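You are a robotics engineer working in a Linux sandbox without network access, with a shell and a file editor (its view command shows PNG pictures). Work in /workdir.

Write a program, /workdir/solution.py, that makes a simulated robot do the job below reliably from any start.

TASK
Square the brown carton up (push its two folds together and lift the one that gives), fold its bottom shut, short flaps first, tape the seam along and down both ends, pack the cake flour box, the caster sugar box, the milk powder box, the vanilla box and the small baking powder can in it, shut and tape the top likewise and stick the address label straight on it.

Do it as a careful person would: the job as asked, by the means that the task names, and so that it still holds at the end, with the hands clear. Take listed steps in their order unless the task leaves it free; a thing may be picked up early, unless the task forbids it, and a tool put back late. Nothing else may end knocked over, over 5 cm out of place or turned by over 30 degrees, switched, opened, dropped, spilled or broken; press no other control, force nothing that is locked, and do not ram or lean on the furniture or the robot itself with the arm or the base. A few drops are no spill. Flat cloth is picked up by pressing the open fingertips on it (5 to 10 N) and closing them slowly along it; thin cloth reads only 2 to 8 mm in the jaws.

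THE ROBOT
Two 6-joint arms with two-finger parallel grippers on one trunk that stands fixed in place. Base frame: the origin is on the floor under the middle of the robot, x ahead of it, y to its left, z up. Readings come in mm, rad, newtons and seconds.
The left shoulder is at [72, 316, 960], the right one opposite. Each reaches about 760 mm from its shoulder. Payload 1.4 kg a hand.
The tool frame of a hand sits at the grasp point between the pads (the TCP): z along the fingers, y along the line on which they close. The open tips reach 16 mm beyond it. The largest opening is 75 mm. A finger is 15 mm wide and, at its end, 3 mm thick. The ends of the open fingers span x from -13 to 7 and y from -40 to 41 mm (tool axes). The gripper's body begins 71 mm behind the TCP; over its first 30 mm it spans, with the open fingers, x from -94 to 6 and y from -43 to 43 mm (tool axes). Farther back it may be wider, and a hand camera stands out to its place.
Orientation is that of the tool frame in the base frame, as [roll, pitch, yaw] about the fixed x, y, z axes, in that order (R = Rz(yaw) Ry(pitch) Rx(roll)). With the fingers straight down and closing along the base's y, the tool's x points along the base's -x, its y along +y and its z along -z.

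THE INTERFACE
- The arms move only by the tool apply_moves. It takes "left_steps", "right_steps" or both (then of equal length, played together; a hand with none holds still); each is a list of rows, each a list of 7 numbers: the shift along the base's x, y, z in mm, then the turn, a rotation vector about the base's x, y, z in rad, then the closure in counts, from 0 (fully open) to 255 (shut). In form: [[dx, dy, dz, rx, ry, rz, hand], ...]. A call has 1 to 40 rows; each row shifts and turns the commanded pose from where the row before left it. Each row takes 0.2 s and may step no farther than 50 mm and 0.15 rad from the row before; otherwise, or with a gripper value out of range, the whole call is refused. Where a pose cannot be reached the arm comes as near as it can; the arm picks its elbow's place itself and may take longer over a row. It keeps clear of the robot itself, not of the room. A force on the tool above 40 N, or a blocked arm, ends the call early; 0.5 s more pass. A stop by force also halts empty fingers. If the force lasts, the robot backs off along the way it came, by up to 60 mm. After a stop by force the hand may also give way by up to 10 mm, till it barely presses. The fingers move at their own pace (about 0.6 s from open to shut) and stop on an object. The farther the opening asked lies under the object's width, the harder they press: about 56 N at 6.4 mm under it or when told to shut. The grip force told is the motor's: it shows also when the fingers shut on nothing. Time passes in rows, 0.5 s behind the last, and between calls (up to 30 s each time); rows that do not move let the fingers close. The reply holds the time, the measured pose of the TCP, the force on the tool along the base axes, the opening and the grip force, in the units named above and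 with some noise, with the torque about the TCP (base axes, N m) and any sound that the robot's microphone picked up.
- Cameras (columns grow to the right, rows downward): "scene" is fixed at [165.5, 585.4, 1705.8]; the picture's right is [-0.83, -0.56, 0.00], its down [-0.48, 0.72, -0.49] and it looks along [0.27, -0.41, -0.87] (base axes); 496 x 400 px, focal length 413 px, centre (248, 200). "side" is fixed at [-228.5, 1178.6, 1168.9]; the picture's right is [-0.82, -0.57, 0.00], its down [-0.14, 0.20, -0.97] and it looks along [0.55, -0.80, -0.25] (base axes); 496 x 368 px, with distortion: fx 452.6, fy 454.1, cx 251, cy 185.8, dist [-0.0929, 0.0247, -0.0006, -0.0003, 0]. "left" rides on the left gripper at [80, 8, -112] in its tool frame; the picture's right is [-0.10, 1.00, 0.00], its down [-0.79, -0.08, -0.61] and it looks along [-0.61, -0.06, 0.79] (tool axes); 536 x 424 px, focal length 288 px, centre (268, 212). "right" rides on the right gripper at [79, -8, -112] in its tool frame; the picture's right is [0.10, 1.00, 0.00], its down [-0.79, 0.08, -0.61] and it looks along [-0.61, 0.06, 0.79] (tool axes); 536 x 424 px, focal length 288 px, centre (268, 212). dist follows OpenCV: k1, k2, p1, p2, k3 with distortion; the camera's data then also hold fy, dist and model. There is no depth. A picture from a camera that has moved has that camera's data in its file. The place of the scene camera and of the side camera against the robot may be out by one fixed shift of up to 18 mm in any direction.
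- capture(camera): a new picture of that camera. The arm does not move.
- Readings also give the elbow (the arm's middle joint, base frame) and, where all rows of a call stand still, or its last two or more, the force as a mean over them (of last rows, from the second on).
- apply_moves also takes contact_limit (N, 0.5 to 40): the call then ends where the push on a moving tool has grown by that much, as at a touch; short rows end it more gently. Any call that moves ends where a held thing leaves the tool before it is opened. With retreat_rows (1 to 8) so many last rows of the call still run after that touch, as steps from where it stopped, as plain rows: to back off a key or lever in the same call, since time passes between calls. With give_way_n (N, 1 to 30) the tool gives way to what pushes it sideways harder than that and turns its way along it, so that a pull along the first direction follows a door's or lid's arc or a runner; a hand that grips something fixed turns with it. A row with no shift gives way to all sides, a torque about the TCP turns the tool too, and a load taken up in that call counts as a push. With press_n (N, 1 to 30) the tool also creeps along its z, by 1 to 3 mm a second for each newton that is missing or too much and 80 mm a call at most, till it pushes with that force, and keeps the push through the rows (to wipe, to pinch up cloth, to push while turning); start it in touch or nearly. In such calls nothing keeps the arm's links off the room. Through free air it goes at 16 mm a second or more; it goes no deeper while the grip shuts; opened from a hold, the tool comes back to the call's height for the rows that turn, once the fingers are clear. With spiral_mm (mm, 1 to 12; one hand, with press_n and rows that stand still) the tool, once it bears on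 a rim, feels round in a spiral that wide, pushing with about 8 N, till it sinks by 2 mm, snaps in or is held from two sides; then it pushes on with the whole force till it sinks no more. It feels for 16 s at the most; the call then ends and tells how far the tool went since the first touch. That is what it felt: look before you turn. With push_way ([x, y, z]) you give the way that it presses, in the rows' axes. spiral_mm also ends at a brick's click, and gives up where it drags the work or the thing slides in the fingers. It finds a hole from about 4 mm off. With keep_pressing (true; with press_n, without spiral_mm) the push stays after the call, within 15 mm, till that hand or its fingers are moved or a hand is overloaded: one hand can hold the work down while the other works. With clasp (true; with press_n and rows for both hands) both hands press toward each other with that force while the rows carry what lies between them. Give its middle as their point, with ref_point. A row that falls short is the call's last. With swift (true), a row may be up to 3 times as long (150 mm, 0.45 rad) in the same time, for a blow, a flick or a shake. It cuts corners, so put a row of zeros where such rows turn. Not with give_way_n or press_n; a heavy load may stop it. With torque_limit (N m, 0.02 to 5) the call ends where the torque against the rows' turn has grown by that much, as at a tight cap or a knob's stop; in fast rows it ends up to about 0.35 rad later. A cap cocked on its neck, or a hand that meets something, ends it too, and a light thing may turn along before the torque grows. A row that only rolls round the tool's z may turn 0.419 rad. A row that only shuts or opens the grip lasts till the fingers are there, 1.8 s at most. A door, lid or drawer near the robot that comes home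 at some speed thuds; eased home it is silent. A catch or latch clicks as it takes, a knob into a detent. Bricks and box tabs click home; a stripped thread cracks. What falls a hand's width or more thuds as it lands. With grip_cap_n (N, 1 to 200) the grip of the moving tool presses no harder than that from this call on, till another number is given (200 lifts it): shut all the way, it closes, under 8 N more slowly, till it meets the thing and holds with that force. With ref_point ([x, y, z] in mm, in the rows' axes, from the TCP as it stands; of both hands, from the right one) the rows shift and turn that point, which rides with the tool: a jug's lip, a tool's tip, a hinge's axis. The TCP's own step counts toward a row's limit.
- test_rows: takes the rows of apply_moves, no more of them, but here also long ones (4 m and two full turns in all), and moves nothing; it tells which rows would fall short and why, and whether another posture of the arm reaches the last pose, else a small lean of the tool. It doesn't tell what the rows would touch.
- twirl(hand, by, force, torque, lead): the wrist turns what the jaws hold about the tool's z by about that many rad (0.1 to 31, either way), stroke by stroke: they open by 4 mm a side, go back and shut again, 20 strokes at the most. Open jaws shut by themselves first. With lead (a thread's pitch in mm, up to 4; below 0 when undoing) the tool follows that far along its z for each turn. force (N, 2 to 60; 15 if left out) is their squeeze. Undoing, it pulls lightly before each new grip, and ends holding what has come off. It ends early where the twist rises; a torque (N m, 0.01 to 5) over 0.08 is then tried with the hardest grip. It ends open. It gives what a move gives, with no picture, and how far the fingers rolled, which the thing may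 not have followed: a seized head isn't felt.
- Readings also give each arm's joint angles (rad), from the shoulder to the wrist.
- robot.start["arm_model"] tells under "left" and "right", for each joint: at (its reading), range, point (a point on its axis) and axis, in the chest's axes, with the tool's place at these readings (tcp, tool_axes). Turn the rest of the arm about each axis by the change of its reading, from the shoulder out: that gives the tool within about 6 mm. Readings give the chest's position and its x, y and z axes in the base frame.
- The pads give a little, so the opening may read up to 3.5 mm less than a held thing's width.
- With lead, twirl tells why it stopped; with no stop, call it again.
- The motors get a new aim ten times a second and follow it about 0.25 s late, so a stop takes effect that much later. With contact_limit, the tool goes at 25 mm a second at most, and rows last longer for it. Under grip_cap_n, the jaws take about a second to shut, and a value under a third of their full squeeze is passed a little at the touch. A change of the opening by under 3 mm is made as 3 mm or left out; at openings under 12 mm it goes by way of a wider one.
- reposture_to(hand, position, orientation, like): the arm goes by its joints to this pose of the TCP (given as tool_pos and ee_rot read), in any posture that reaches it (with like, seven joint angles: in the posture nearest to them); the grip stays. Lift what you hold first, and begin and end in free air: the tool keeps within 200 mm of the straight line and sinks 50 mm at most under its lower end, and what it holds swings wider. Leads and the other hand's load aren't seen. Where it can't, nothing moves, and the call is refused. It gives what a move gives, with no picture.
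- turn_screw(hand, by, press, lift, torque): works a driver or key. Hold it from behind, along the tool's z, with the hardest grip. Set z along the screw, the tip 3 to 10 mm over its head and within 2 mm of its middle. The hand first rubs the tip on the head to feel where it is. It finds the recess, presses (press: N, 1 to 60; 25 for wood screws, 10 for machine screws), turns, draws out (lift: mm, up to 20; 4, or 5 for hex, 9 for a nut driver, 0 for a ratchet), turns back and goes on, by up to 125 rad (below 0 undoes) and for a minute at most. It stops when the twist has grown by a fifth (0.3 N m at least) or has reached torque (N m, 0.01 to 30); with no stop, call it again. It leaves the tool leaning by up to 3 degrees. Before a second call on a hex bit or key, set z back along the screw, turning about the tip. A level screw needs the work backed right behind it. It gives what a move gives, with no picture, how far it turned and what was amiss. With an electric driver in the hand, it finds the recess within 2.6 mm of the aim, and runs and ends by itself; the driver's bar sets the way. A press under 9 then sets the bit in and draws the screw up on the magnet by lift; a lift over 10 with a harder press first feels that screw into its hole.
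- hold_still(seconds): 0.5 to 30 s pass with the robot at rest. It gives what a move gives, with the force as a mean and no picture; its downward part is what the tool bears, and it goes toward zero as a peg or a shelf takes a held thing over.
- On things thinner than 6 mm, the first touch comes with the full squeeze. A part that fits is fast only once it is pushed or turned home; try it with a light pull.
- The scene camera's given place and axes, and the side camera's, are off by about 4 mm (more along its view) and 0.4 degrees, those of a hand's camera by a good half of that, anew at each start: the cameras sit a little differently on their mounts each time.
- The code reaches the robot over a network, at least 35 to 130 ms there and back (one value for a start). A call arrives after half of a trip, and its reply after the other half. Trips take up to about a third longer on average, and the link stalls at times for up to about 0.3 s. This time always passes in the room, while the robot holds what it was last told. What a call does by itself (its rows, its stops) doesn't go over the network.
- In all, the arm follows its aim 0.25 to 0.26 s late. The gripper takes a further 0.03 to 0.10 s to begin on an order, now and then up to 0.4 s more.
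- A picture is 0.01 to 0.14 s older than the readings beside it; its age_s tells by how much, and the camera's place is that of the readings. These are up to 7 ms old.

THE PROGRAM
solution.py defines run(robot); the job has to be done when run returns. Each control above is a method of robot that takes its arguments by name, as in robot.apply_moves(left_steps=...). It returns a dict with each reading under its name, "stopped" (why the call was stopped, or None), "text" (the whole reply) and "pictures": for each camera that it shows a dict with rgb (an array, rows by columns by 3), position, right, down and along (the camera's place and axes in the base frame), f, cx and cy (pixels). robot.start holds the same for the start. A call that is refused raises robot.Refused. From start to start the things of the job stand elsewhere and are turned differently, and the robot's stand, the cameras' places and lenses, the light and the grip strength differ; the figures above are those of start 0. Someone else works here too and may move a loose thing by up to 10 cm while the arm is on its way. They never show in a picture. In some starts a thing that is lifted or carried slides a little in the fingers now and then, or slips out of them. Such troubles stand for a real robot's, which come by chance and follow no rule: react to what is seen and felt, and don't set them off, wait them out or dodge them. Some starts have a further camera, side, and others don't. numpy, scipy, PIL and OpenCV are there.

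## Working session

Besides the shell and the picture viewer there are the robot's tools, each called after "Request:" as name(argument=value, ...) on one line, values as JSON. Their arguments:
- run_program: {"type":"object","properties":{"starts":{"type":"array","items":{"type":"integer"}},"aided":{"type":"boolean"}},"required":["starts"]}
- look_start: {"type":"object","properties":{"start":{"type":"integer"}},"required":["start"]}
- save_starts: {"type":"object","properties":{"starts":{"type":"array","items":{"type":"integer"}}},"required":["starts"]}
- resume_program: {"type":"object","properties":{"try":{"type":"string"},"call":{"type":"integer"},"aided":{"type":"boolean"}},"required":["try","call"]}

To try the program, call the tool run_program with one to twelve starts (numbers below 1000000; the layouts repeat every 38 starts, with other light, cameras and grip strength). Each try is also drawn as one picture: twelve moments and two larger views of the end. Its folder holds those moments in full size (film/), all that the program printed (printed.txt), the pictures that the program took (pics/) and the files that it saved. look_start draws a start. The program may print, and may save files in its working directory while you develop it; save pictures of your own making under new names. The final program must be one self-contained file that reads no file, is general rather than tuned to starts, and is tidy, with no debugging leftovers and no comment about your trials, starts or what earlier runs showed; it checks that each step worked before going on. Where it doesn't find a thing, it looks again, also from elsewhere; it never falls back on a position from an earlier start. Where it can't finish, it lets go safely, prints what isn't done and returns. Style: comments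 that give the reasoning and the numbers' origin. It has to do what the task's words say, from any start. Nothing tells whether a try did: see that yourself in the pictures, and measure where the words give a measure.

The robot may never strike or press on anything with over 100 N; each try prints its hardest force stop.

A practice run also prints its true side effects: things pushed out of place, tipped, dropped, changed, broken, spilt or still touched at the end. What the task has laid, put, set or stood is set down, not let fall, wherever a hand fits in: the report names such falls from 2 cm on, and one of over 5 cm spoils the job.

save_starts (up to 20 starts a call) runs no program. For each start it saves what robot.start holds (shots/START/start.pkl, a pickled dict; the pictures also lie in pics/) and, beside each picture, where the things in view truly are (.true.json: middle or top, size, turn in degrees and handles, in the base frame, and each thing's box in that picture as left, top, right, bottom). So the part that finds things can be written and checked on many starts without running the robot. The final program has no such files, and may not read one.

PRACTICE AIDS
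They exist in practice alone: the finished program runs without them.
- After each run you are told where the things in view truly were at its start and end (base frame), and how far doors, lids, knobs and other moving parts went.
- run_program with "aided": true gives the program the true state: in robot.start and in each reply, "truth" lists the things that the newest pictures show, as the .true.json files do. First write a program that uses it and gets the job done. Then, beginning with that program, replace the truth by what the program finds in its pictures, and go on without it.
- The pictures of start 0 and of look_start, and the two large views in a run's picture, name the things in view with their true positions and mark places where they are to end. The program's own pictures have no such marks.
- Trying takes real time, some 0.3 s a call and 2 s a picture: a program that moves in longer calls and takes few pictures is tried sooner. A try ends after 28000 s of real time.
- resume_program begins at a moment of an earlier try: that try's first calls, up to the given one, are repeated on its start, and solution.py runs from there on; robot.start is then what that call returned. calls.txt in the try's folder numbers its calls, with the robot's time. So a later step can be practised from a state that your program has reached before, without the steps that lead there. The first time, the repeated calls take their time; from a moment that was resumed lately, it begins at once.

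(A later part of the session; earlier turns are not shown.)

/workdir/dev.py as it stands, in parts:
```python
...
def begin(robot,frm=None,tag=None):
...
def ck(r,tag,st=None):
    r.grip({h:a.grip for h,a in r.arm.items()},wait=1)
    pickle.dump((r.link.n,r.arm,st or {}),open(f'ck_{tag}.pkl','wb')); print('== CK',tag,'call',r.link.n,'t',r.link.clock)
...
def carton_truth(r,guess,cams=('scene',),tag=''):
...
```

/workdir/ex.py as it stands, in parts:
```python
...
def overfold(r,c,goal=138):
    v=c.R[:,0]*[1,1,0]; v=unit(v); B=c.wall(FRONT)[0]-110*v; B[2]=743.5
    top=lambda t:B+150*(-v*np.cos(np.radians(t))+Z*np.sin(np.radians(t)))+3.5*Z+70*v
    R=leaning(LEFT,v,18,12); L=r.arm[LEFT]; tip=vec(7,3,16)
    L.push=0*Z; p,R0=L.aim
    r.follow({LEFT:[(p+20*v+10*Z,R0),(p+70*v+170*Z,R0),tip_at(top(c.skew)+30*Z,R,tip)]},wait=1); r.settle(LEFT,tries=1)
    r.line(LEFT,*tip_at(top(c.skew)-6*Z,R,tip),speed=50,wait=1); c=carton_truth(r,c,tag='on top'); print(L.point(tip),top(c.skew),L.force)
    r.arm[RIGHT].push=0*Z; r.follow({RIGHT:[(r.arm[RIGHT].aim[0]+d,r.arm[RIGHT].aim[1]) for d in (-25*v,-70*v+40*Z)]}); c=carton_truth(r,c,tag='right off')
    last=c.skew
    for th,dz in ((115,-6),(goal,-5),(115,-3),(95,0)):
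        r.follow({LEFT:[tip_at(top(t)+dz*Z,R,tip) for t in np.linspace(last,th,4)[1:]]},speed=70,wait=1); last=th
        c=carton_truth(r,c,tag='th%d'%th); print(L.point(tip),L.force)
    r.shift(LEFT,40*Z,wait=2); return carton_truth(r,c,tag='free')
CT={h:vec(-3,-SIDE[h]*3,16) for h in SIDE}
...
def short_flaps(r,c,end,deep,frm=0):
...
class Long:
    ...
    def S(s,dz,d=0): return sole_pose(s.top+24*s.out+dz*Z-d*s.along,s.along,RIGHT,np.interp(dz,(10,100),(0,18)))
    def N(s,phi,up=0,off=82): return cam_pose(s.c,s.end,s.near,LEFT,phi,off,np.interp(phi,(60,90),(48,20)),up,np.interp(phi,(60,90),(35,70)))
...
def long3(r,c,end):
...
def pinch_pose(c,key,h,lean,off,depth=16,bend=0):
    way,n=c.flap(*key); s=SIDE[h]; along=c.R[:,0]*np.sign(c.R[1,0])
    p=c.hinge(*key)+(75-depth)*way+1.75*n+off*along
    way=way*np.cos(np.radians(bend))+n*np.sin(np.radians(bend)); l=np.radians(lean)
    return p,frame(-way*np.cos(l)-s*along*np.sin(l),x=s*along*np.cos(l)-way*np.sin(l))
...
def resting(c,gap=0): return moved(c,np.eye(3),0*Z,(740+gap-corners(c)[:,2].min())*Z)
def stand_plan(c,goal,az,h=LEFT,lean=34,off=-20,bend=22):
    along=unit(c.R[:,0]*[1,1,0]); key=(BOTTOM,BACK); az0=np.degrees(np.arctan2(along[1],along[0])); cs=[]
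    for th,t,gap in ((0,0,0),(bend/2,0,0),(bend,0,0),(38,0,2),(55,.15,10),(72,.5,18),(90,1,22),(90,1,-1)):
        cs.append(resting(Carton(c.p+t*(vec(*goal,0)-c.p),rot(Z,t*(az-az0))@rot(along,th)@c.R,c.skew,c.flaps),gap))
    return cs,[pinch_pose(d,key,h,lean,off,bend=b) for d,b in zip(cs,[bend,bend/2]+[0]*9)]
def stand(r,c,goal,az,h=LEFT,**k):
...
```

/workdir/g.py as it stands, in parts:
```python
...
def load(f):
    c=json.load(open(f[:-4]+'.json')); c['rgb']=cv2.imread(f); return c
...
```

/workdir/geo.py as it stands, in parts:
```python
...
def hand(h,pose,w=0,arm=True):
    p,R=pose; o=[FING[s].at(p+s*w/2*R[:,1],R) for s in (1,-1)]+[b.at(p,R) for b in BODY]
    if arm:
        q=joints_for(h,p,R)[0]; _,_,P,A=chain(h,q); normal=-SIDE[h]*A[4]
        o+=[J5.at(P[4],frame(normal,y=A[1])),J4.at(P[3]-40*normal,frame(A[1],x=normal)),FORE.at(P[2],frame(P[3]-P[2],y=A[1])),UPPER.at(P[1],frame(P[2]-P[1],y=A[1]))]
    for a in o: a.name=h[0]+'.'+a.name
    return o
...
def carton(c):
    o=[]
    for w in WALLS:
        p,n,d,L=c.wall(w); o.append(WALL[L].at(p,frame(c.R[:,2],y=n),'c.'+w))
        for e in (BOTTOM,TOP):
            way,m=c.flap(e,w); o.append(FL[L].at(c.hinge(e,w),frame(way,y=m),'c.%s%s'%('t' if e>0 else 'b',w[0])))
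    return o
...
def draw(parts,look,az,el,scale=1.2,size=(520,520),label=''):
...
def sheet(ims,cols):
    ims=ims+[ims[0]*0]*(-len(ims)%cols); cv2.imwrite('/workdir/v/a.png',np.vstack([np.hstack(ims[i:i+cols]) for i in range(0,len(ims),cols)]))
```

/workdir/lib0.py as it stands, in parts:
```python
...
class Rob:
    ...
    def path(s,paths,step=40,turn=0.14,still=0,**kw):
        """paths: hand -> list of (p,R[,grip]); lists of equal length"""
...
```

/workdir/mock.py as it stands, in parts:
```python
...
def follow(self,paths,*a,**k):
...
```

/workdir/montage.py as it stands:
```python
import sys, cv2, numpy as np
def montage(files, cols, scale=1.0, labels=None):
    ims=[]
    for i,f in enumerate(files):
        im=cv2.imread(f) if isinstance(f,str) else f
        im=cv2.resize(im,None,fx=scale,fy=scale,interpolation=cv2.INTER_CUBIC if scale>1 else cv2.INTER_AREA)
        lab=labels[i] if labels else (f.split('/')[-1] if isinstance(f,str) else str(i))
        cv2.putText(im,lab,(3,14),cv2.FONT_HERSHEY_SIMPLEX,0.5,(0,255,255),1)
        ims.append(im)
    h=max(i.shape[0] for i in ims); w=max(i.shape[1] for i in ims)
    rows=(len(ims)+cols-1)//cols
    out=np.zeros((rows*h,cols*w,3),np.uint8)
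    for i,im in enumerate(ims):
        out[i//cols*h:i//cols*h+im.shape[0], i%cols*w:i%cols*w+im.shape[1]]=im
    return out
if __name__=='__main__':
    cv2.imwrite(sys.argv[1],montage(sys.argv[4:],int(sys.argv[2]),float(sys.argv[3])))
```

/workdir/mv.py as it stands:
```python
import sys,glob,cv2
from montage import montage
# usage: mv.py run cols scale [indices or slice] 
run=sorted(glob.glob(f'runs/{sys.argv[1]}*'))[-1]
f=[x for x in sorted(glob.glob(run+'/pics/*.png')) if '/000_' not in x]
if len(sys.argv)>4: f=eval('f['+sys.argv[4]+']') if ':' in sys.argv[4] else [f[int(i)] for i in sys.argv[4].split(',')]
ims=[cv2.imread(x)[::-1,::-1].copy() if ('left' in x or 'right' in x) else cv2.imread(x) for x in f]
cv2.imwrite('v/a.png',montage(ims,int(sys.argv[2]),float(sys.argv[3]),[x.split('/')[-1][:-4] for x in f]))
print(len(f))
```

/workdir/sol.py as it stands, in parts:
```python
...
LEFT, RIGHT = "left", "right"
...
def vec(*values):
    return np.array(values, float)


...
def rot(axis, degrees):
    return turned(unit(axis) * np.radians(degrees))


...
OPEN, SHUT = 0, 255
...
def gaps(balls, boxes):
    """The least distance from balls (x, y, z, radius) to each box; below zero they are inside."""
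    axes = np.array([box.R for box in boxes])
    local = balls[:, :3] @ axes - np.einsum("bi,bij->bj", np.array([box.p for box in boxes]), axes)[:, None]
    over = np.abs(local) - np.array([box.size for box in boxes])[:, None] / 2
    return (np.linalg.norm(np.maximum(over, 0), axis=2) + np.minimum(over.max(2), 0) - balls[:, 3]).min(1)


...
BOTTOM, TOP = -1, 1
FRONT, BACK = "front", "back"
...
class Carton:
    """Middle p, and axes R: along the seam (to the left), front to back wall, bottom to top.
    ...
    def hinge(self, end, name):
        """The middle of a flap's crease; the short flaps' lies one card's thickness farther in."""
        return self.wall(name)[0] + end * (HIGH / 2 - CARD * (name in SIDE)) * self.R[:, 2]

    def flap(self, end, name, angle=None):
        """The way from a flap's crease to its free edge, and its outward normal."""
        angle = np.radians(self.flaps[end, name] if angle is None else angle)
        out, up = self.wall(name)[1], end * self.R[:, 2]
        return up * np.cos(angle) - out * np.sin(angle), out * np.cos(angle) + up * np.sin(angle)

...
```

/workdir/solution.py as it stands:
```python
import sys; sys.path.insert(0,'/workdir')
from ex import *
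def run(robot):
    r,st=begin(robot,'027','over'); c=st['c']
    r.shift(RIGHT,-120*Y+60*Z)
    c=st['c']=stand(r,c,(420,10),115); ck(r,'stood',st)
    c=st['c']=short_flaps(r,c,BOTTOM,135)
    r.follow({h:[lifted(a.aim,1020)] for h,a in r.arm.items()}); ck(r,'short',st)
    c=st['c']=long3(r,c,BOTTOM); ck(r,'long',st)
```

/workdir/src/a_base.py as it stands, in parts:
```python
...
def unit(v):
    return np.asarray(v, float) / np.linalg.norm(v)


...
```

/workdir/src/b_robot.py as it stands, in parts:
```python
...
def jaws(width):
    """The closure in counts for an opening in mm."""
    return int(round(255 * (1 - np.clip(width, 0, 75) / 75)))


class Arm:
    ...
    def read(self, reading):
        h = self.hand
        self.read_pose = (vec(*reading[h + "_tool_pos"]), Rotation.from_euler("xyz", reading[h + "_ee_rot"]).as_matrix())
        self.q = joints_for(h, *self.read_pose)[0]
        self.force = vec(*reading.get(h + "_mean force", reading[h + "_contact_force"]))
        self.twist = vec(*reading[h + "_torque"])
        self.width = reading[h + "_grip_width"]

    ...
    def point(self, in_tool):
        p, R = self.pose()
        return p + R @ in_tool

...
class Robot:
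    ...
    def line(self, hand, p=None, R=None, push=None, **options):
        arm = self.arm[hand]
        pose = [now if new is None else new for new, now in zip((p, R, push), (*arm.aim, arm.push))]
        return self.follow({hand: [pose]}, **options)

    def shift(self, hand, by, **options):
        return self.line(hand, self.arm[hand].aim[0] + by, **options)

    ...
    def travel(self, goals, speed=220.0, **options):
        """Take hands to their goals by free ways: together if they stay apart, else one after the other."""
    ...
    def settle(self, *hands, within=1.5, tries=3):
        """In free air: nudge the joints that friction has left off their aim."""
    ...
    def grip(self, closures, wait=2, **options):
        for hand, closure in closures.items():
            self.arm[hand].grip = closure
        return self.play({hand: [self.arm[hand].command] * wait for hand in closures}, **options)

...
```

```bash
cd /workdir && cat truth.py
```

```text
import json,glob
def truth(s):
    T={}
    for f in glob.glob(f'shots/{s}/pics/*.true.json'):
        for t in json.load(open(f))['things']: T[t['name']]=t
    return T
```

```bash
cd /workdir && sed -i "s#f'shots/#f'/workdir/shots/#" truth.py && python3 -O mock.py 1
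```

```text
MOCK OK calls 31 robot s 72 cpu 1.3
   near travel 350 {'l|robot': 11}
in
   near stand 188 {'l|carton': -2}
pinched
[401.9  78.  858.2] 0.0
high
[420.   10.  887.5] 0.0
   near line 325 {'l|carton': -2}
down
free
== CK stood call 73 t 0.0
   near travel 346 {'l|carton': 3}
   near both 86 {'l|carton': -13, 'r|carton': -13}
deep135
[array([362.9,  64.4, 874.4]), array([437.6, -53.1, 874.3])]
   near both 86 {'l|carton': -13, 'r|carton': -13}
rest
== CK short call 73 t 0.0
   near long3 157 {'l|carton': 1}
   near line 325 {'r|carton': 4}
   near line 325 {'r|carton': 4}
sole
   F [ 0.   0.6 -2. ] [-0.5  0.5 -2. ] err [-0.1  0.  -0.1] [-0.1 -0.  -0. ]
   near long3 160 {'l|carton': -2}
   near long3 161 {'l|carton': -2}
near52
   F [ 0.   0.6 -2. ] [-0.5  0.5 -2. ] err [-0.  0. -0.] [-0.1 -0.  -0. ]
   near long3 162 {'r|carton': 0, 'l|carton': -2}
out
   F [ 0.   0.6 -2. ] [-0.5  0.5 -2. ] err [-0.  0. -0.] [-0.2 -0.1 -0.1]
   near long3 163 {'l|carton': -12}
near90
   F [ 0.   0.6 -2. ] [-0.5  0.5 -2. ] err [ 0.1 -0.   0.1] [-0.2 -0.1 -0.1]
   near line 325 {'r|carton': -4}
   near long3 166 {'r|carton': -7}
far50
   F [ 0.   0.6 -2. ] [-0.5  0.5 -2. ] err [ 0.1 -0.   0.1] [-0.1 -0.  -0. ]
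   near long3 167 {'r|carton': -12}
far90
   F [ 0.   0.6 -2. ] [-0.5  0.5 -2. ] err [ 0.1 -0.   0.1] [-0.1 -0.  -0. ]
   near long3 168 {'r|carton': -11}
   near long3 168 {'l|carton': -4}
rest
   F [ 0.   0.6 -2. ] [-0.5  0.5 -2. ] err [-0.1  0.  -0.1] [-0.1 -0.  -0.1]
== CK long call 74 t 0.0
```

```bash
cd /workdir && ls runs/027_start36 && cat runs/027_start36/solution.py && cat runs/027_start36/log.txt
```

```text
calls.txt
ck_over.pkl
film
film.png
lag.pkl
log.txt
pics
printed.txt
solution.py
import sys; sys.path.insert(0,'/workdir')
from ex import *
def run(robot):
    r,st=begin(robot,'018','sq')
    c=carton_truth(r,Carton(vec(400,100,818),np.column_stack([Y,Z,X])))
    st['c']=overfold(r,c)
    ck(r,'over',st)
 #56 p [401.4 105.9 818.8] along az 93 el 1 top pitch 0 skew 102.2  res 0.5/6
on top #60 p [399.8 111.5 817.2] along az 92 el 0 top pitch -0 skew 101.1  res 0.5/6
[400.1  85.1 892.4] [402.7  80.2 894.2] [ 0.4 -0.2  7. ]
right off #62 p [399.8 109.6 817.5] along az 92 el -0 top pitch -0 skew 99.7  res 0.6/6
th115 #64 p [399.3 122.5 814.3] along az 92 el 0 top pitch -0 skew 110.0  res 0.6/6
[400.6 109.9 886.7] [ 2.7 -2.4  5.4]
th138 #66 p [398.5 148.7 796.5] along az 92 el -0 top pitch -0 skew 135.0  res 0.7/6
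[398.9 162.8 850.7] [-0.5  1.   7. ]
th115 #68 p [400.  125.2 811.7] along az 92 el 0 top pitch 0 skew 114.4  res 0.6/6
[400.3 116.  882.1] [-3.5  2.3  0.8]
th95 #70 p [401.9  81.6 817.5] along az 92 el 0 top pitch -0 skew 80.5  res 0.7/6
[403.2  66.8 896.3] [-4.6  2.1 -1.1]
free #72 p [401.9  78.  816.7] along az 92 el 0 top pitch -0 skew 77.5  res 0.6/6
== CK over call 73 t 86.4
```

```bash
cd /workdir && cat > solution.py <<'EOF'
import sys; sys.path.insert(0,'/workdir')
from ex import *
def run(robot):
    r,st=begin(robot,'018','sq')
    c=carton_truth(r,Carton(vec(400,100,818),np.column_stack([Y,Z,X])))
    c=st['c']=overfold(r,c,152); ck(r,'over',st)
    r.shift(RIGHT,-120*Y+60*Z)
    c=st['c']=stand(r,c,(420,10),115); ck(r,'stood',st)
    c=st['c']=short_flaps(r,c,BOTTOM,135); ck(r,'short',st)
    c=st['c']=long3(r,c,BOTTOM); ck(r,'long',st)
EOF
python3 -O mock.py
```

```text
MOCK OK calls 40 robot s 93 cpu 2.0
```

Request:
resume_program(try="018_start36", call=55, aided=true)

```text
start 36: the program crashed; ended at 127 s after 42 calls; force stops 0; side effects: kit carton left bottom is still touched; kit carton right bottom is still touched; kit carton front bottom is still touched; picture: runs/037_start36/film.png
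truly, at the start (base frame, mm): brown carton middle [423.0, 95.0, 742.0], turned -88.0 degrees; cake flour box middle [457.0, 333.0, 764.0], turned -170.0 degrees; brown carton inside top [379.0, 94.0, 818.0], turned -88.0 degrees; caster sugar box middle [442.0, 417.0, 761.0], turned -170.0 degrees; milk powder box middle [472.0, 500.0, 759.0], turned -170.0 degrees; vanilla box middle [455.0, 566.0, 758.0], turned -170.0 degrees; small baking powder can middle [365.0, 514.0, 764.0], turned -170.0 degrees; address label middle [393.0, -417.0, 823.0], turned -88.0 degrees; brown carton back bottom flap middle [338.0, -57.0, 751.0], turned to 0.0 degrees (shut 90.0, open 0.0); brown carton front bottom flap middle [334.0, 92.0, 742.0], turned to 0.0 degrees (shut 90.0, open 0.0); brown carton left bottom flap middle [337.0, 128.0, 748.0], turned to 0.0 degrees (shut 90.0, open 0.0); brown carton back wall middle [427.0, -55.0, 751.0], turned to 178.0 degrees (shut 90.0, open 0.0); brown carton left wall middle [422.0, 130.0, 748.0], turned to 2.0 degrees (shut 90.0, open 0.0); brown carton back top flap middle [516.0, -53.0, 751.0], turned to 0.0 degrees (shut 90.0, open 0.0); brown carton front top flap middle [512.0, 97.0, 742.0], turned to 0.0 degrees (shut 90.0, open 0.0); brown carton left top flap middle [507.0, 132.0, 748.0], turned to 0.0 degrees (shut 90.0, open 0.0)
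truly, at the end (base frame, mm): brown carton middle [385.0, 3.0, 866.0], turned -38.0 degrees; cake flour box middle [457.0, 333.0, 764.0], turned -170.0 degrees; caster sugar box middle [442.0, 417.0, 761.0], turned -170.0 degrees; milk powder box middle [472.0, 500.0, 759.0], turned -170.0 degrees; vanilla box middle [455.0, 566.0, 758.0], turned -170.0 degrees; small baking powder can middle [365.0, 514.0, 764.0], turned -170.0 degrees; address label middle [393.0, -417.0, 823.0], turned -88.0 degrees; brown carton left bottom flap middle [376.0, 89.0, 941.0], turned to 42.4 degrees (shut 90.0, open 0.0); brown carton front bottom flap middle [378.0, -6.0, 954.0], turned to -17.1 degrees (shut 90.0, open 0.0); brown carton right bottom flap middle [530.0, -13.0, 948.0], turned to 26.2 degrees (shut 90.0, open 0.0); brown carton left wall middle [363.0, 111.0, 866.0], turned to 68.3 degrees (shut 90.0, open 0.0); brown carton right wall middle [539.0, -27.0, 866.0], turned to 68.3 degrees (shut 90.0, open 0.0); brown carton back bottom flap middle [522.0, 88.0, 955.0], turned to -11.9 degrees (shut 90.0, open 0.0); brown carton back wall middle [517.0, 82.0, 867.0], turned to 111.7 degrees (shut 90.0, open 0.0); brown carton left top flap middle [363.0, 112.0, 782.0], turned to 0.0 degrees (shut 90.0, open 0.0); brown carton front top flap middle [386.0, 3.0, 778.0], turned to 0.5 degrees (shut 90.0, open 0.0)
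truly, parts that move: brown carton back bottom flap turns from 90 (shut) to 0 (open) degrees: 0 at the start, -28.1 to 0 on the way, -11.9 at the end; brown carton front bottom flap turns from 90 (shut) to 0 (open) degrees: 0 at the start, -34.5 to 0.2 on the way, -17.1 at the end; brown carton left bottom flap turns from 90 (shut) to 0 (open) degrees: 0 at the start, 0 to 53.7 on the way, 42.4 at the end; brown carton back wall turns from 90 (shut) to 0 (open) degrees: 178 at the start, 45 to 178 on the way, 111.7 at the end; brown carton left wall turns from 90 (shut) to 0 (open) degrees: 2 at the start, 2 to 135 on the way, 68.3 at the end; brown carton back top flap turns from 90 (shut) to 0 (open) degrees: 0 at the start, 0 to 0 on the way, 0 at the end; brown carton front top flap turns from 90 (shut) to 0 (open) degrees: 0 at the start, 0 to 0.5 on the way, 0.5 at the end; brown carton left top flap turns from 90 (shut) to 0 (open) degrees: 0 at the start, 0 to 0 on the way, 0 at the end
Traceback (most recent call last):
  File "solution.py", line 10, in run
    c=st['c']=long3(r,c,BOTTOM); ck(r,'long',st)
              ~~~~~^^^^^^^^^^^^
  File "/workdir/ex.py", line 156, in long3
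    r.travel({RIGHT:S(100),LEFT:N(0,35)})
    ~~~~~~~~^^^^^^^^^^^^^^^^^^^^^^^^^^^^^
  File "/workdir/sol.py", line 341, in travel
    ways = {hand: self.room.route(self.arm[hand], goal, None) for hand, goal in goals.items()}
                  ~~~~~~~~~~~~~~~^^^^^^^^^^^^^^^^^^^^^^^^^^^^
  File "/workdir/sol.py", line 524, in route
    raise Trouble(f"the {hand} arm finds no free way to {np.round(goal[0])}")
sol.Trouble: the right arm finds no free way to [ 402.   80. 1037.]
```

```bash
cd /workdir && cat runs/037_start36/log.txt && python3 mv.py 037 5 .8
```

```text
 #56 p [401.4 105.9 818.8] along az 93 el 1 top pitch 0 skew 102.2  res 0.5/6
on top #60 p [399.8 111.5 817.2] along az 92 el 0 top pitch -0 skew 101.2  res 0.5/6
[400.   85.2 892.4] [402.7  80.5 894.1] [ 0.5 -0.2  7.2]
right off #62 p [399.8 109.5 817.5] along az 92 el -0 top pitch -0 skew 99.7  res 0.5/6
th115 #64 p [399.3 123.  813.7] along az 92 el 0 top pitch -0 skew 110.3  res 0.5/6
[400.6 110.7 886.3] [ 2.9 -0.4  5.9]
th152 #66 p [398.6 148.4 796.5] along az 92 el -0 top pitch 0 skew 135.0  res 0.5/6
[399.2 163.9 847.8] [-2.6  2.4 21.4]
th115 #68 p [399.6 126.6 811.7] along az 92 el 0 top pitch -0 skew 114.5  res 0.5/6
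[399.8 117.2 882.1] [-4.6  3.3  0.7]
th95 #70 p [400.7  98.1 818.7] along az 92 el -0 top pitch 0 skew 91.9  res 0.6/6
[402.8  65.5 896.1] [-4.8  3.1 -1.2]
free #72 p [401.2  85.4 818. ] along az 92 el -0 top pitch 0 skew 82.3  res 0.5/6
== CK over call 73 t 87.7
in #79 p [401.2  85.4 818. ] along az 92 el -0 top pitch 0 skew 82.3  res 0.5/6
   ! 80 apply_moves stopped in row 3 (left hand): the held thing left the tool; the commanded pose is now the measured one
pinched #82 p [401.4  98.3 854.1] along az 93 el 1 top pitch -19 skew 76.7 bb=-3 res 0.5/6
[401.2  85.4 859.3] 2.7
high #84 p [416.2  27.1 884.5] along az 116 el 0 top pitch -84 skew 76.7 bb=-5 res 0.5/5
[420.   10.  887.6] 2.7
down #86 p [408.2  25.2 867.3] along az 116 el 1 top pitch -90 skew 74.5  res 0.6/5
free #89 p [408.   26.  866.3] along az 116 el 0 top pitch -90 skew 74.4 bb=-2 res 0.8/5
== CK stood call 90 t 113.6
deep135 #94 p [454.1  25.5 865.1] along az 136 el 0 top pitch -90 skew 60.1 bl=54 br=47 bf=-34 bb=-28 res 0.6/5
[array([361. ,  74.2, 939. ]), array([461.1, -36.2, 937.2])]
rest #96 p [434.8  31.6 866.3] along az 142 el 0 top pitch -90 skew 68.4 bl=42 bf=-17 br=26 bb=-12 res 0.6/5
== CK short call 97 t 127.2
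15
```

View /workdir/v/a.png

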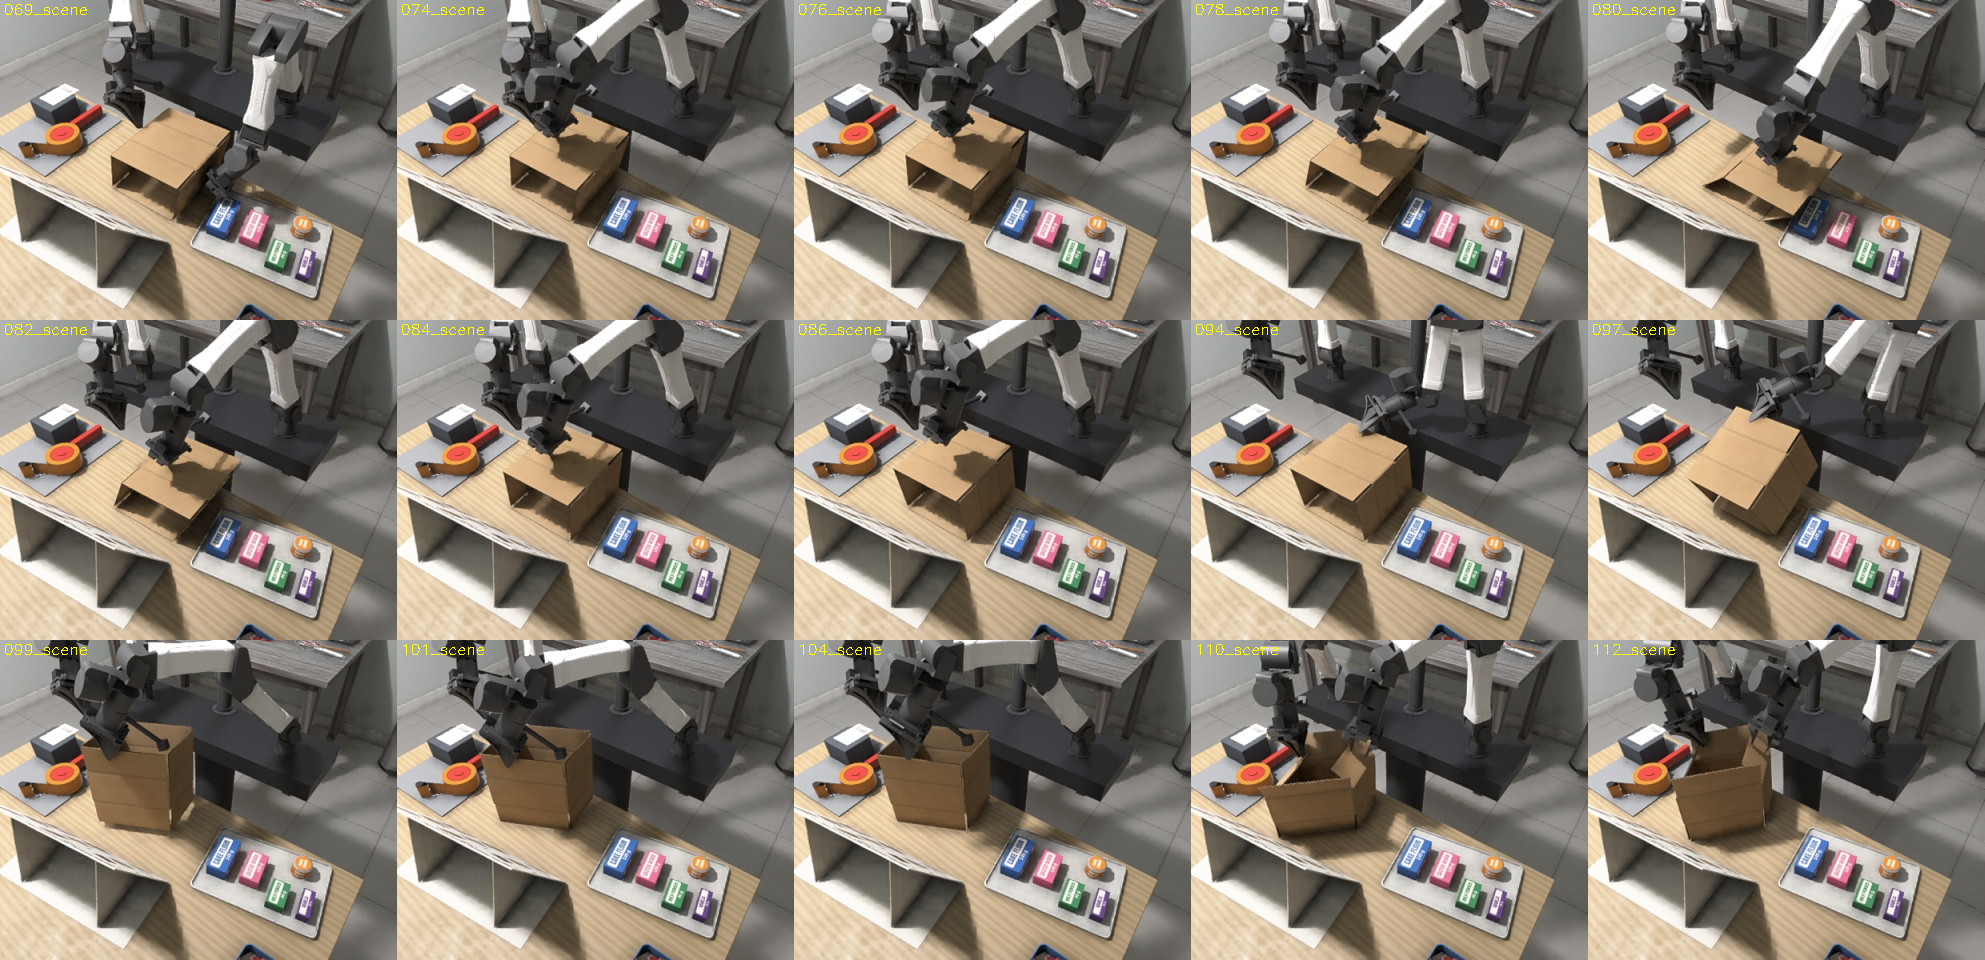

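```bash
cd /workdir
python3 - <<'EOF'
s=open('/workdir/ex.py').read()
s=s.replace("        c=carton_truth(r,c,tag='th%d'%th); print(L.point(tip),L.force)\n","        if th==goal: r.link.hold_still(seconds=12)\n        c=carton_truth(r,c,tag='th%d'%th); print(L.point(tip),L.force)\n")
a=s.index('def stand_plan')
s=s[:a]+'''def stand_plan(c,goal,az,h=LEFT,lean=34,off=-20,bend=22,drag=50):
    along=unit(c.R[:,0]*[1,1,0]); key=(BOTTOM,BACK); az0=np.degrees(np.arctan2(along[1],along[0])); cs=[]; al=rot(Z,az)@X
    goal=vec(*goal,0)-drag/2*al
    for th,t,gap in ((0,0,0),(bend/2,0,0),(bend,0,0),(38,0,2),(55,.15,10),(72,.5,18),(90,1,22),(90,1,3)):
        cs.append(resting(Carton(c.p+t*(goal-c.p),rot(Z,t*(az-az0))@rot(along,th)@c.R,c.skew,c.flaps),gap))
    return cs,[pinch_pose(d,key,h,lean,off,bend=b) for d,b in zip(cs,[bend,bend/2]+[0]*9)]
def stand(r,c,goal,az,h=LEFT,drag=50,**k):
    cs,P=stand_plan(c,goal,az,h,drag=drag,**k); a=r.arm[h]; back=-c.R[:,2]; al=cs[-1].R[:,0]
    a.grip=jaws(44); r.travel({h:(P[0][0]+55*back,P[0][1])}); r.line(h,P[0][0]+42*back,wait=1); r.settle(h,tries=1)
    r.line(h,*P[0],speed=70,wait=1); carton_truth(r,c,tag='in')
    a.grip=SHUT; r.follow({h:[(P[0][0]+z*Z,P[0][1]) for z in (0,4,10,16)]+P[1:3]},speed=80,wait=1); carton_truth(r,cs[2],tag='pinched'); print(cs[2].p,a.width)
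    r.follow({h:P[3:-1]},speed=100,wait=2); carton_truth(r,cs[-2],tag='high'); print(cs[-2].p,a.width)
    p,R=P[-1]; H=cs[-1].hinge(BOTTOM,BACK); Q=rot(al,-9); p2,R2=H+Q@(p-H),Q@R
    r.line(h,p2,R2,speed=40,wait=1); carton_truth(r,cs[-1],tag='down')
    r.line(h,p2+drag*al,R2,speed=50,wait=1); carton_truth(r,cs[-1],tag='dragged')
    r.line(h,p+drag*al-4*Z,R,speed=40,wait=1); carton_truth(r,cs[-1],tag='level')
    r.grip({h:jaws(40)},wait=3); r.shift(h,-55*a.aim[1][:,2]); return carton_truth(r,cs[-1],tag='free')
'''
open('/workdir/ex.py','w').write(s)
EOF
cat > solution.py <<'EOF'
import sys; sys.path.insert(0,'/workdir')
from ex import *
def run(robot):
    r,st=begin(robot,'018','sq')
    c=carton_truth(r,Carton(vec(400,100,818),np.column_stack([Y,Z,X])))
    c=st['c']=overfold(r,c,138); ck(r,'over',st)
    r.shift(RIGHT,-120*Y+60*Z)
    c=st['c']=stand(r,c,(420,10),115); r.link.hold_still(seconds=3); c=st['c']=carton_truth(r,c); ck(r,'stood',st)
    assert c.skew>81
    c=st['c']=short_flaps(r,c,BOTTOM,135); ck(r,'short',st)
    c=st['c']=long3(r,c,BOTTOM); ck(r,'long',st)
EOF
sed -i 's/    def capture(s,camera): return dict(st,truth=TR,text=.*/&\n    def hold_still(s,**k): return dict(text="")/' mock.py; python3 -O mock.py
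```

```text
MOCK OK calls 41 robot s 94 cpu 2.1
```

Request:
resume_program(try="018_start36", call=55, aided=true)

```text
start 36: the program crashed; ended at 161 s after 58 calls; force stops 0; side effects: kit carton left bottom is still touched; kit carton front bottom is still touched; kit carton right bottom is still touched; picture: runs/038_start36/film.png
truly, at the start (base frame, mm): brown carton middle [423.0, 95.0, 742.0], turned -88.0 degrees; cake flour box middle [457.0, 333.0, 764.0], turned -170.0 degrees; brown carton inside top [379.0, 94.0, 818.0], turned -88.0 degrees; caster sugar box middle [442.0, 417.0, 761.0], turned -170.0 degrees; milk powder box middle [472.0, 500.0, 759.0], turned -170.0 degrees; vanilla box middle [455.0, 566.0, 758.0], turned -170.0 degrees; small baking powder can middle [365.0, 514.0, 764.0], turned -170.0 degrees; address label middle [393.0, -417.0, 823.0], turned -88.0 degrees; brown carton back bottom flap middle [338.0, -57.0, 751.0], turned to 0.0 degrees (shut 90.0, open 0.0); brown carton front bottom flap middle [334.0, 92.0, 742.0], turned to 0.0 degrees (shut 90.0, open 0.0); brown carton left bottom flap middle [337.0, 128.0, 748.0], turned to 0.0 degrees (shut 90.0, open 0.0); brown carton back wall middle [427.0, -55.0, 751.0], turned to 178.0 degrees (shut 90.0, open 0.0); brown carton left wall middle [422.0, 130.0, 748.0], turned to 2.0 degrees (shut 90.0, open 0.0); brown carton back top flap middle [516.0, -53.0, 751.0], turned to 0.0 degrees (shut 90.0, open 0.0); brown carton front top flap middle [512.0, 97.0, 742.0], turned to 0.0 degrees (shut 90.0, open 0.0); brown carton left top flap middle [507.0, 132.0, 748.0], turned to 0.0 degrees (shut 90.0, open 0.0)
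truly, at the end (base frame, mm): brown carton middle [372.0, 11.0, 866.0], turned -67.0 degrees; cake flour box middle [457.0, 333.0, 764.0], turned -170.0 degrees; caster sugar box middle [442.0, 417.0, 761.0], turned -170.0 degrees; milk powder box middle [472.0, 500.0, 759.0], turned -170.0 degrees; vanilla box middle [455.0, 566.0, 758.0], turned -170.0 degrees; small baking powder can middle [365.0, 514.0, 764.0], turned -170.0 degrees; address label middle [393.0, -417.0, 823.0], turned -88.0 degrees; brown carton left bottom flap middle [414.0, 112.0, 905.0], turned to 102.3 degrees (shut 90.0, open 0.0); brown carton left wall middle [399.0, 146.0, 866.0], turned to 91.9 degrees (shut 90.0, open 0.0); brown carton front bottom flap middle [375.0, 12.0, 955.0], turned to 4.1 degrees (shut 90.0, open 0.0); brown carton back bottom flap middle [511.0, 75.0, 955.0], turned to 0.6 degrees (shut 90.0, open 0.0); brown carton back wall middle [512.0, 75.0, 866.0], turned to 88.1 degrees (shut 90.0, open 0.0); brown carton right bottom flap middle [470.0, -26.0, 908.0], turned to 97.4 degrees (shut 90.0, open 0.0); brown carton left top flap middle [399.0, 146.0, 782.0], turned to 0.0 degrees (shut 90.0, open 0.0); brown carton back top flap middle [511.0, 75.0, 778.0], turned to 2.1 degrees (shut 90.0, open 0.0); brown carton right wall middle [486.0, -60.0, 866.0], turned to 91.9 degrees (shut 90.0, open 0.0)
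truly, parts that move: brown carton back bottom flap turns from 90 (shut) to 0 (open) degrees: 0 at the start, -4.3 to 8.4 on the way, 0.6 at the end; brown carton front bottom flap turns from 90 (shut) to 0 (open) degrees: 0 at the start, 0 to 4.1 on the way, 4.1 at the end; brown carton left bottom flap turns from 90 (shut) to 0 (open) degrees: 0 at the start, 0 to 127.6 on the way, 102.3 at the end; brown carton back wall turns from 90 (shut) to 0 (open) degrees: 178 at the start, 45 to 178 on the way, 88.1 at the end; brown carton left wall turns from 90 (shut) to 0 (open) degrees: 2 at the start, 2 to 135 on the way, 91.9 at the end; brown carton back top flap turns from 90 (shut) to 0 (open) degrees: 0 at the start, 0 to 2.1 on the way, 2.1 at the end; brown carton front top flap turns from 90 (shut) to 0 (open) degrees: 0 at the start, 0 to 1.6 on the way, 1.6 at the end; brown carton left top flap turns from 90 (shut) to 0 (open) degrees: 0 at the start, 0 to 0 on the way, 0 at the end
Traceback (most recent call last):
  File "solution.py", line 11, in run
    c=st['c']=long3(r,c,BOTTOM); ck(r,'long',st)
              ~~~~~^^^^^^^^^^^^
  File "/workdir/ex.py", line 161, in long3
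    r.follow({LEFT:[N(0,-3),(*N(12,-4),-3*Z),N(28,-4)]},speed=50,wait=2); assert tell('near28').flaps[end,g.near]>8
                                                                                 ^^^^^^^^^^^^^^^^^^^^^^^^^^^^^^^^^^
AssertionError
```

```bash
cd /workdir && cat runs/038_start36/log.txt
```

```text
 #56 p [401.4 105.9 818.8] along az 93 el 1 top pitch 0 skew 102.2  res 0.5/6
on top #60 p [399.8 111.5 817.2] along az 92 el 0 top pitch -0 skew 101.2  res 0.5/6
[400.   85.6 892.4] [402.7  80.5 894.1] [0.3 1.2 6.9]
right off #62 p [399.8 108.8 817.5] along az 92 el -0 top pitch -0 skew 99.2  res 0.5/6
th115 #64 p [399.4 122.1 814.5] along az 93 el 0 top pitch -0 skew 109.8  res 0.7/6
[400.7 109.8 886.7] [ 2.  -0.3  6. ]
th138 #67 p [398.8 148.  796.5] along az 92 el -0 top pitch -0 skew 135.0  res 0.5/6
[398.7 163.1 850.7] [-1.2  0.5  7. ]
th115 #69 p [399.9 125.4 811.7] along az 92 el 0 top pitch 0 skew 114.5  res 0.7/6
[400.3 116.  882. ] [-5.3  3.1  0.4]
th95 #71 p [401.   99.9 818.3] along az 93 el 0 top pitch 0 skew 94.5  res 0.5/6
[402.3  66.1 895.6] [-4.7  2.5 -1.6]
free #73 p [401.3  97.4 818.8] along az 92 el -0 top pitch -0 skew 92.3  res 0.6/6
== CK over call 74 t 99.0
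in #80 p [401.4  97.4 818.6] along az 92 el -0 top pitch -0 skew 92.3  res 0.5/6
pinched #82 p [402.3 107.  855.9] along az 94 el 1 top pitch -19 skew 90.8 bb=-3 res 0.6/6
[401.3  97.4 860. ] 2.7
high #84 p [429.1   1.5 880.9] along az 116 el 1 top pitch -84 skew 90.4 bb=-4 res 0.5/5
[430.6 -12.7 887.7] 2.7
down #86 p [424.6  -0.8 866.3] along az 116 el -0 top pitch -90 skew 83.4 bb=8 res 0.5/5
dragged #88 p [413.1  19.5 866.3] along az 116 el 0 top pitch -90 skew 101.3 bb=8 res 0.5/5
level #90 p [412.4  31.4 867.6] along az 116 el 0 top pitch -89 skew 97.0  res 0.5/5
free #93 p [413.1  31.6 866.3] along az 117 el -0 top pitch -90 skew 96.0  res 0.4/5
 #95 p [413.1  31.6 866.3] along az 117 el -0 top pitch -90 skew 96.0  res 0.4/5
== CK stood call 96 t 132.4
deep135 #100 p [419.1  32.9 866.3] along az 116 el -0 top pitch -90 skew 88.1 br=126 bl=128 res 0.5/5
[array([385.4,  71. , 887.9]), array([424.4, -33.4, 889.8])]
rest #102 p [417.1  32.  866.3] along az 115 el -0 top pitch -90 skew 88.4 bl=68 br=66 res 0.5/5
== CK short call 103 t 145.6
sole #111 p [417.   32.1 866.4] along az 115 el 0 top pitch -90 skew 88.3 bl=100 br=96 res 0.5/6
   F [ 2.4 -1.7  1.3] [0.3 1.  4.6] err [-0.3 -0.5 -1.2] [ 0.1 -0.4 -1.1]
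near28 #113 p [426.2  32.  866.4] along az 113 el 0 top pitch -90 skew 91.9 bl=102 bf=4 br=97 tb=2 res 0.5/6
   F [-5.6  1.1  0.8] [-0.6 -0.3  4.2] err [-13.    3.9 -15.7] [ 3.8 -1.9 -3.7]
```

```bash
cd /workdir
ls runs/038_start36/pics | tail -4; python3 - <<'EOF'
import sys; sys.path.insert(0,'/workdir')
from ex import *; import geo,glob
n,arms,st=pickle.load(open('/workdir/runs/038_start36/ck_short.pkl','rb')); c=st['c']; g=Long(c,BOTTOM)
c.flaps[BOTTOM,LEFT]=100;c.flaps[BOTTOM,RIGHT]=97; ims=[]
for f,e in ((0,0*Z),(28,vec(-13,4,-15.7))):
    p,R=g.N(f,-4); L=geo.hand(LEFT,(p+e,R)); Rr=geo.hand(RIGHT,g.S(-12)); print(p,geo.gaps(L,Rr+geo.carton(c)),geo.gaps(Rr,geo.carton(c),30))
    ims+=[geo.draw(L+Rr+geo.carton(c),c.p+80*Z,115,5,1.3),geo.draw(L+Rr+geo.carton(c),c.p+80*Z,205,20,1.3)]
f=sorted(glob.glob('runs/038_start36/pics/*.png'))[-1]; im=cv2.imread(f); ims+=[cv2.resize(im[0:260,40:300],(520,520))]
geo.sheet(ims,3)
EOF
```

```text
129_scene.json
129_scene.png
131_scene.json
131_scene.png
[282.1  56.9 984.8] {'l.finger|c.bf': -1} {'r.finger|c.br': -5, 'r.finger|c.bl': -2, 'r.rail|c.br': 5, 'r.rail|c.bb': 7, 'r.rail|c.back': 8, 'r.j5|c.bb': 14, 'r.block|c.br': 19, 'r.motor|c.bb': 20, 'r.finger|c.bb': 25, 'r.finger|c.back': 26}
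[314.3  72.1 977.7] {'l.finger|c.bf': -8} {'r.finger|c.br': -5, 'r.finger|c.bl': -2, 'r.rail|c.br': 5, 'r.rail|c.bb': 7, 'r.rail|c.back': 8, 'r.j5|c.bb': 14, 'r.block|c.br': 19, 'r.motor|c.bb': 20, 'r.finger|c.bb': 25, 'r.finger|c.back': 26}
```

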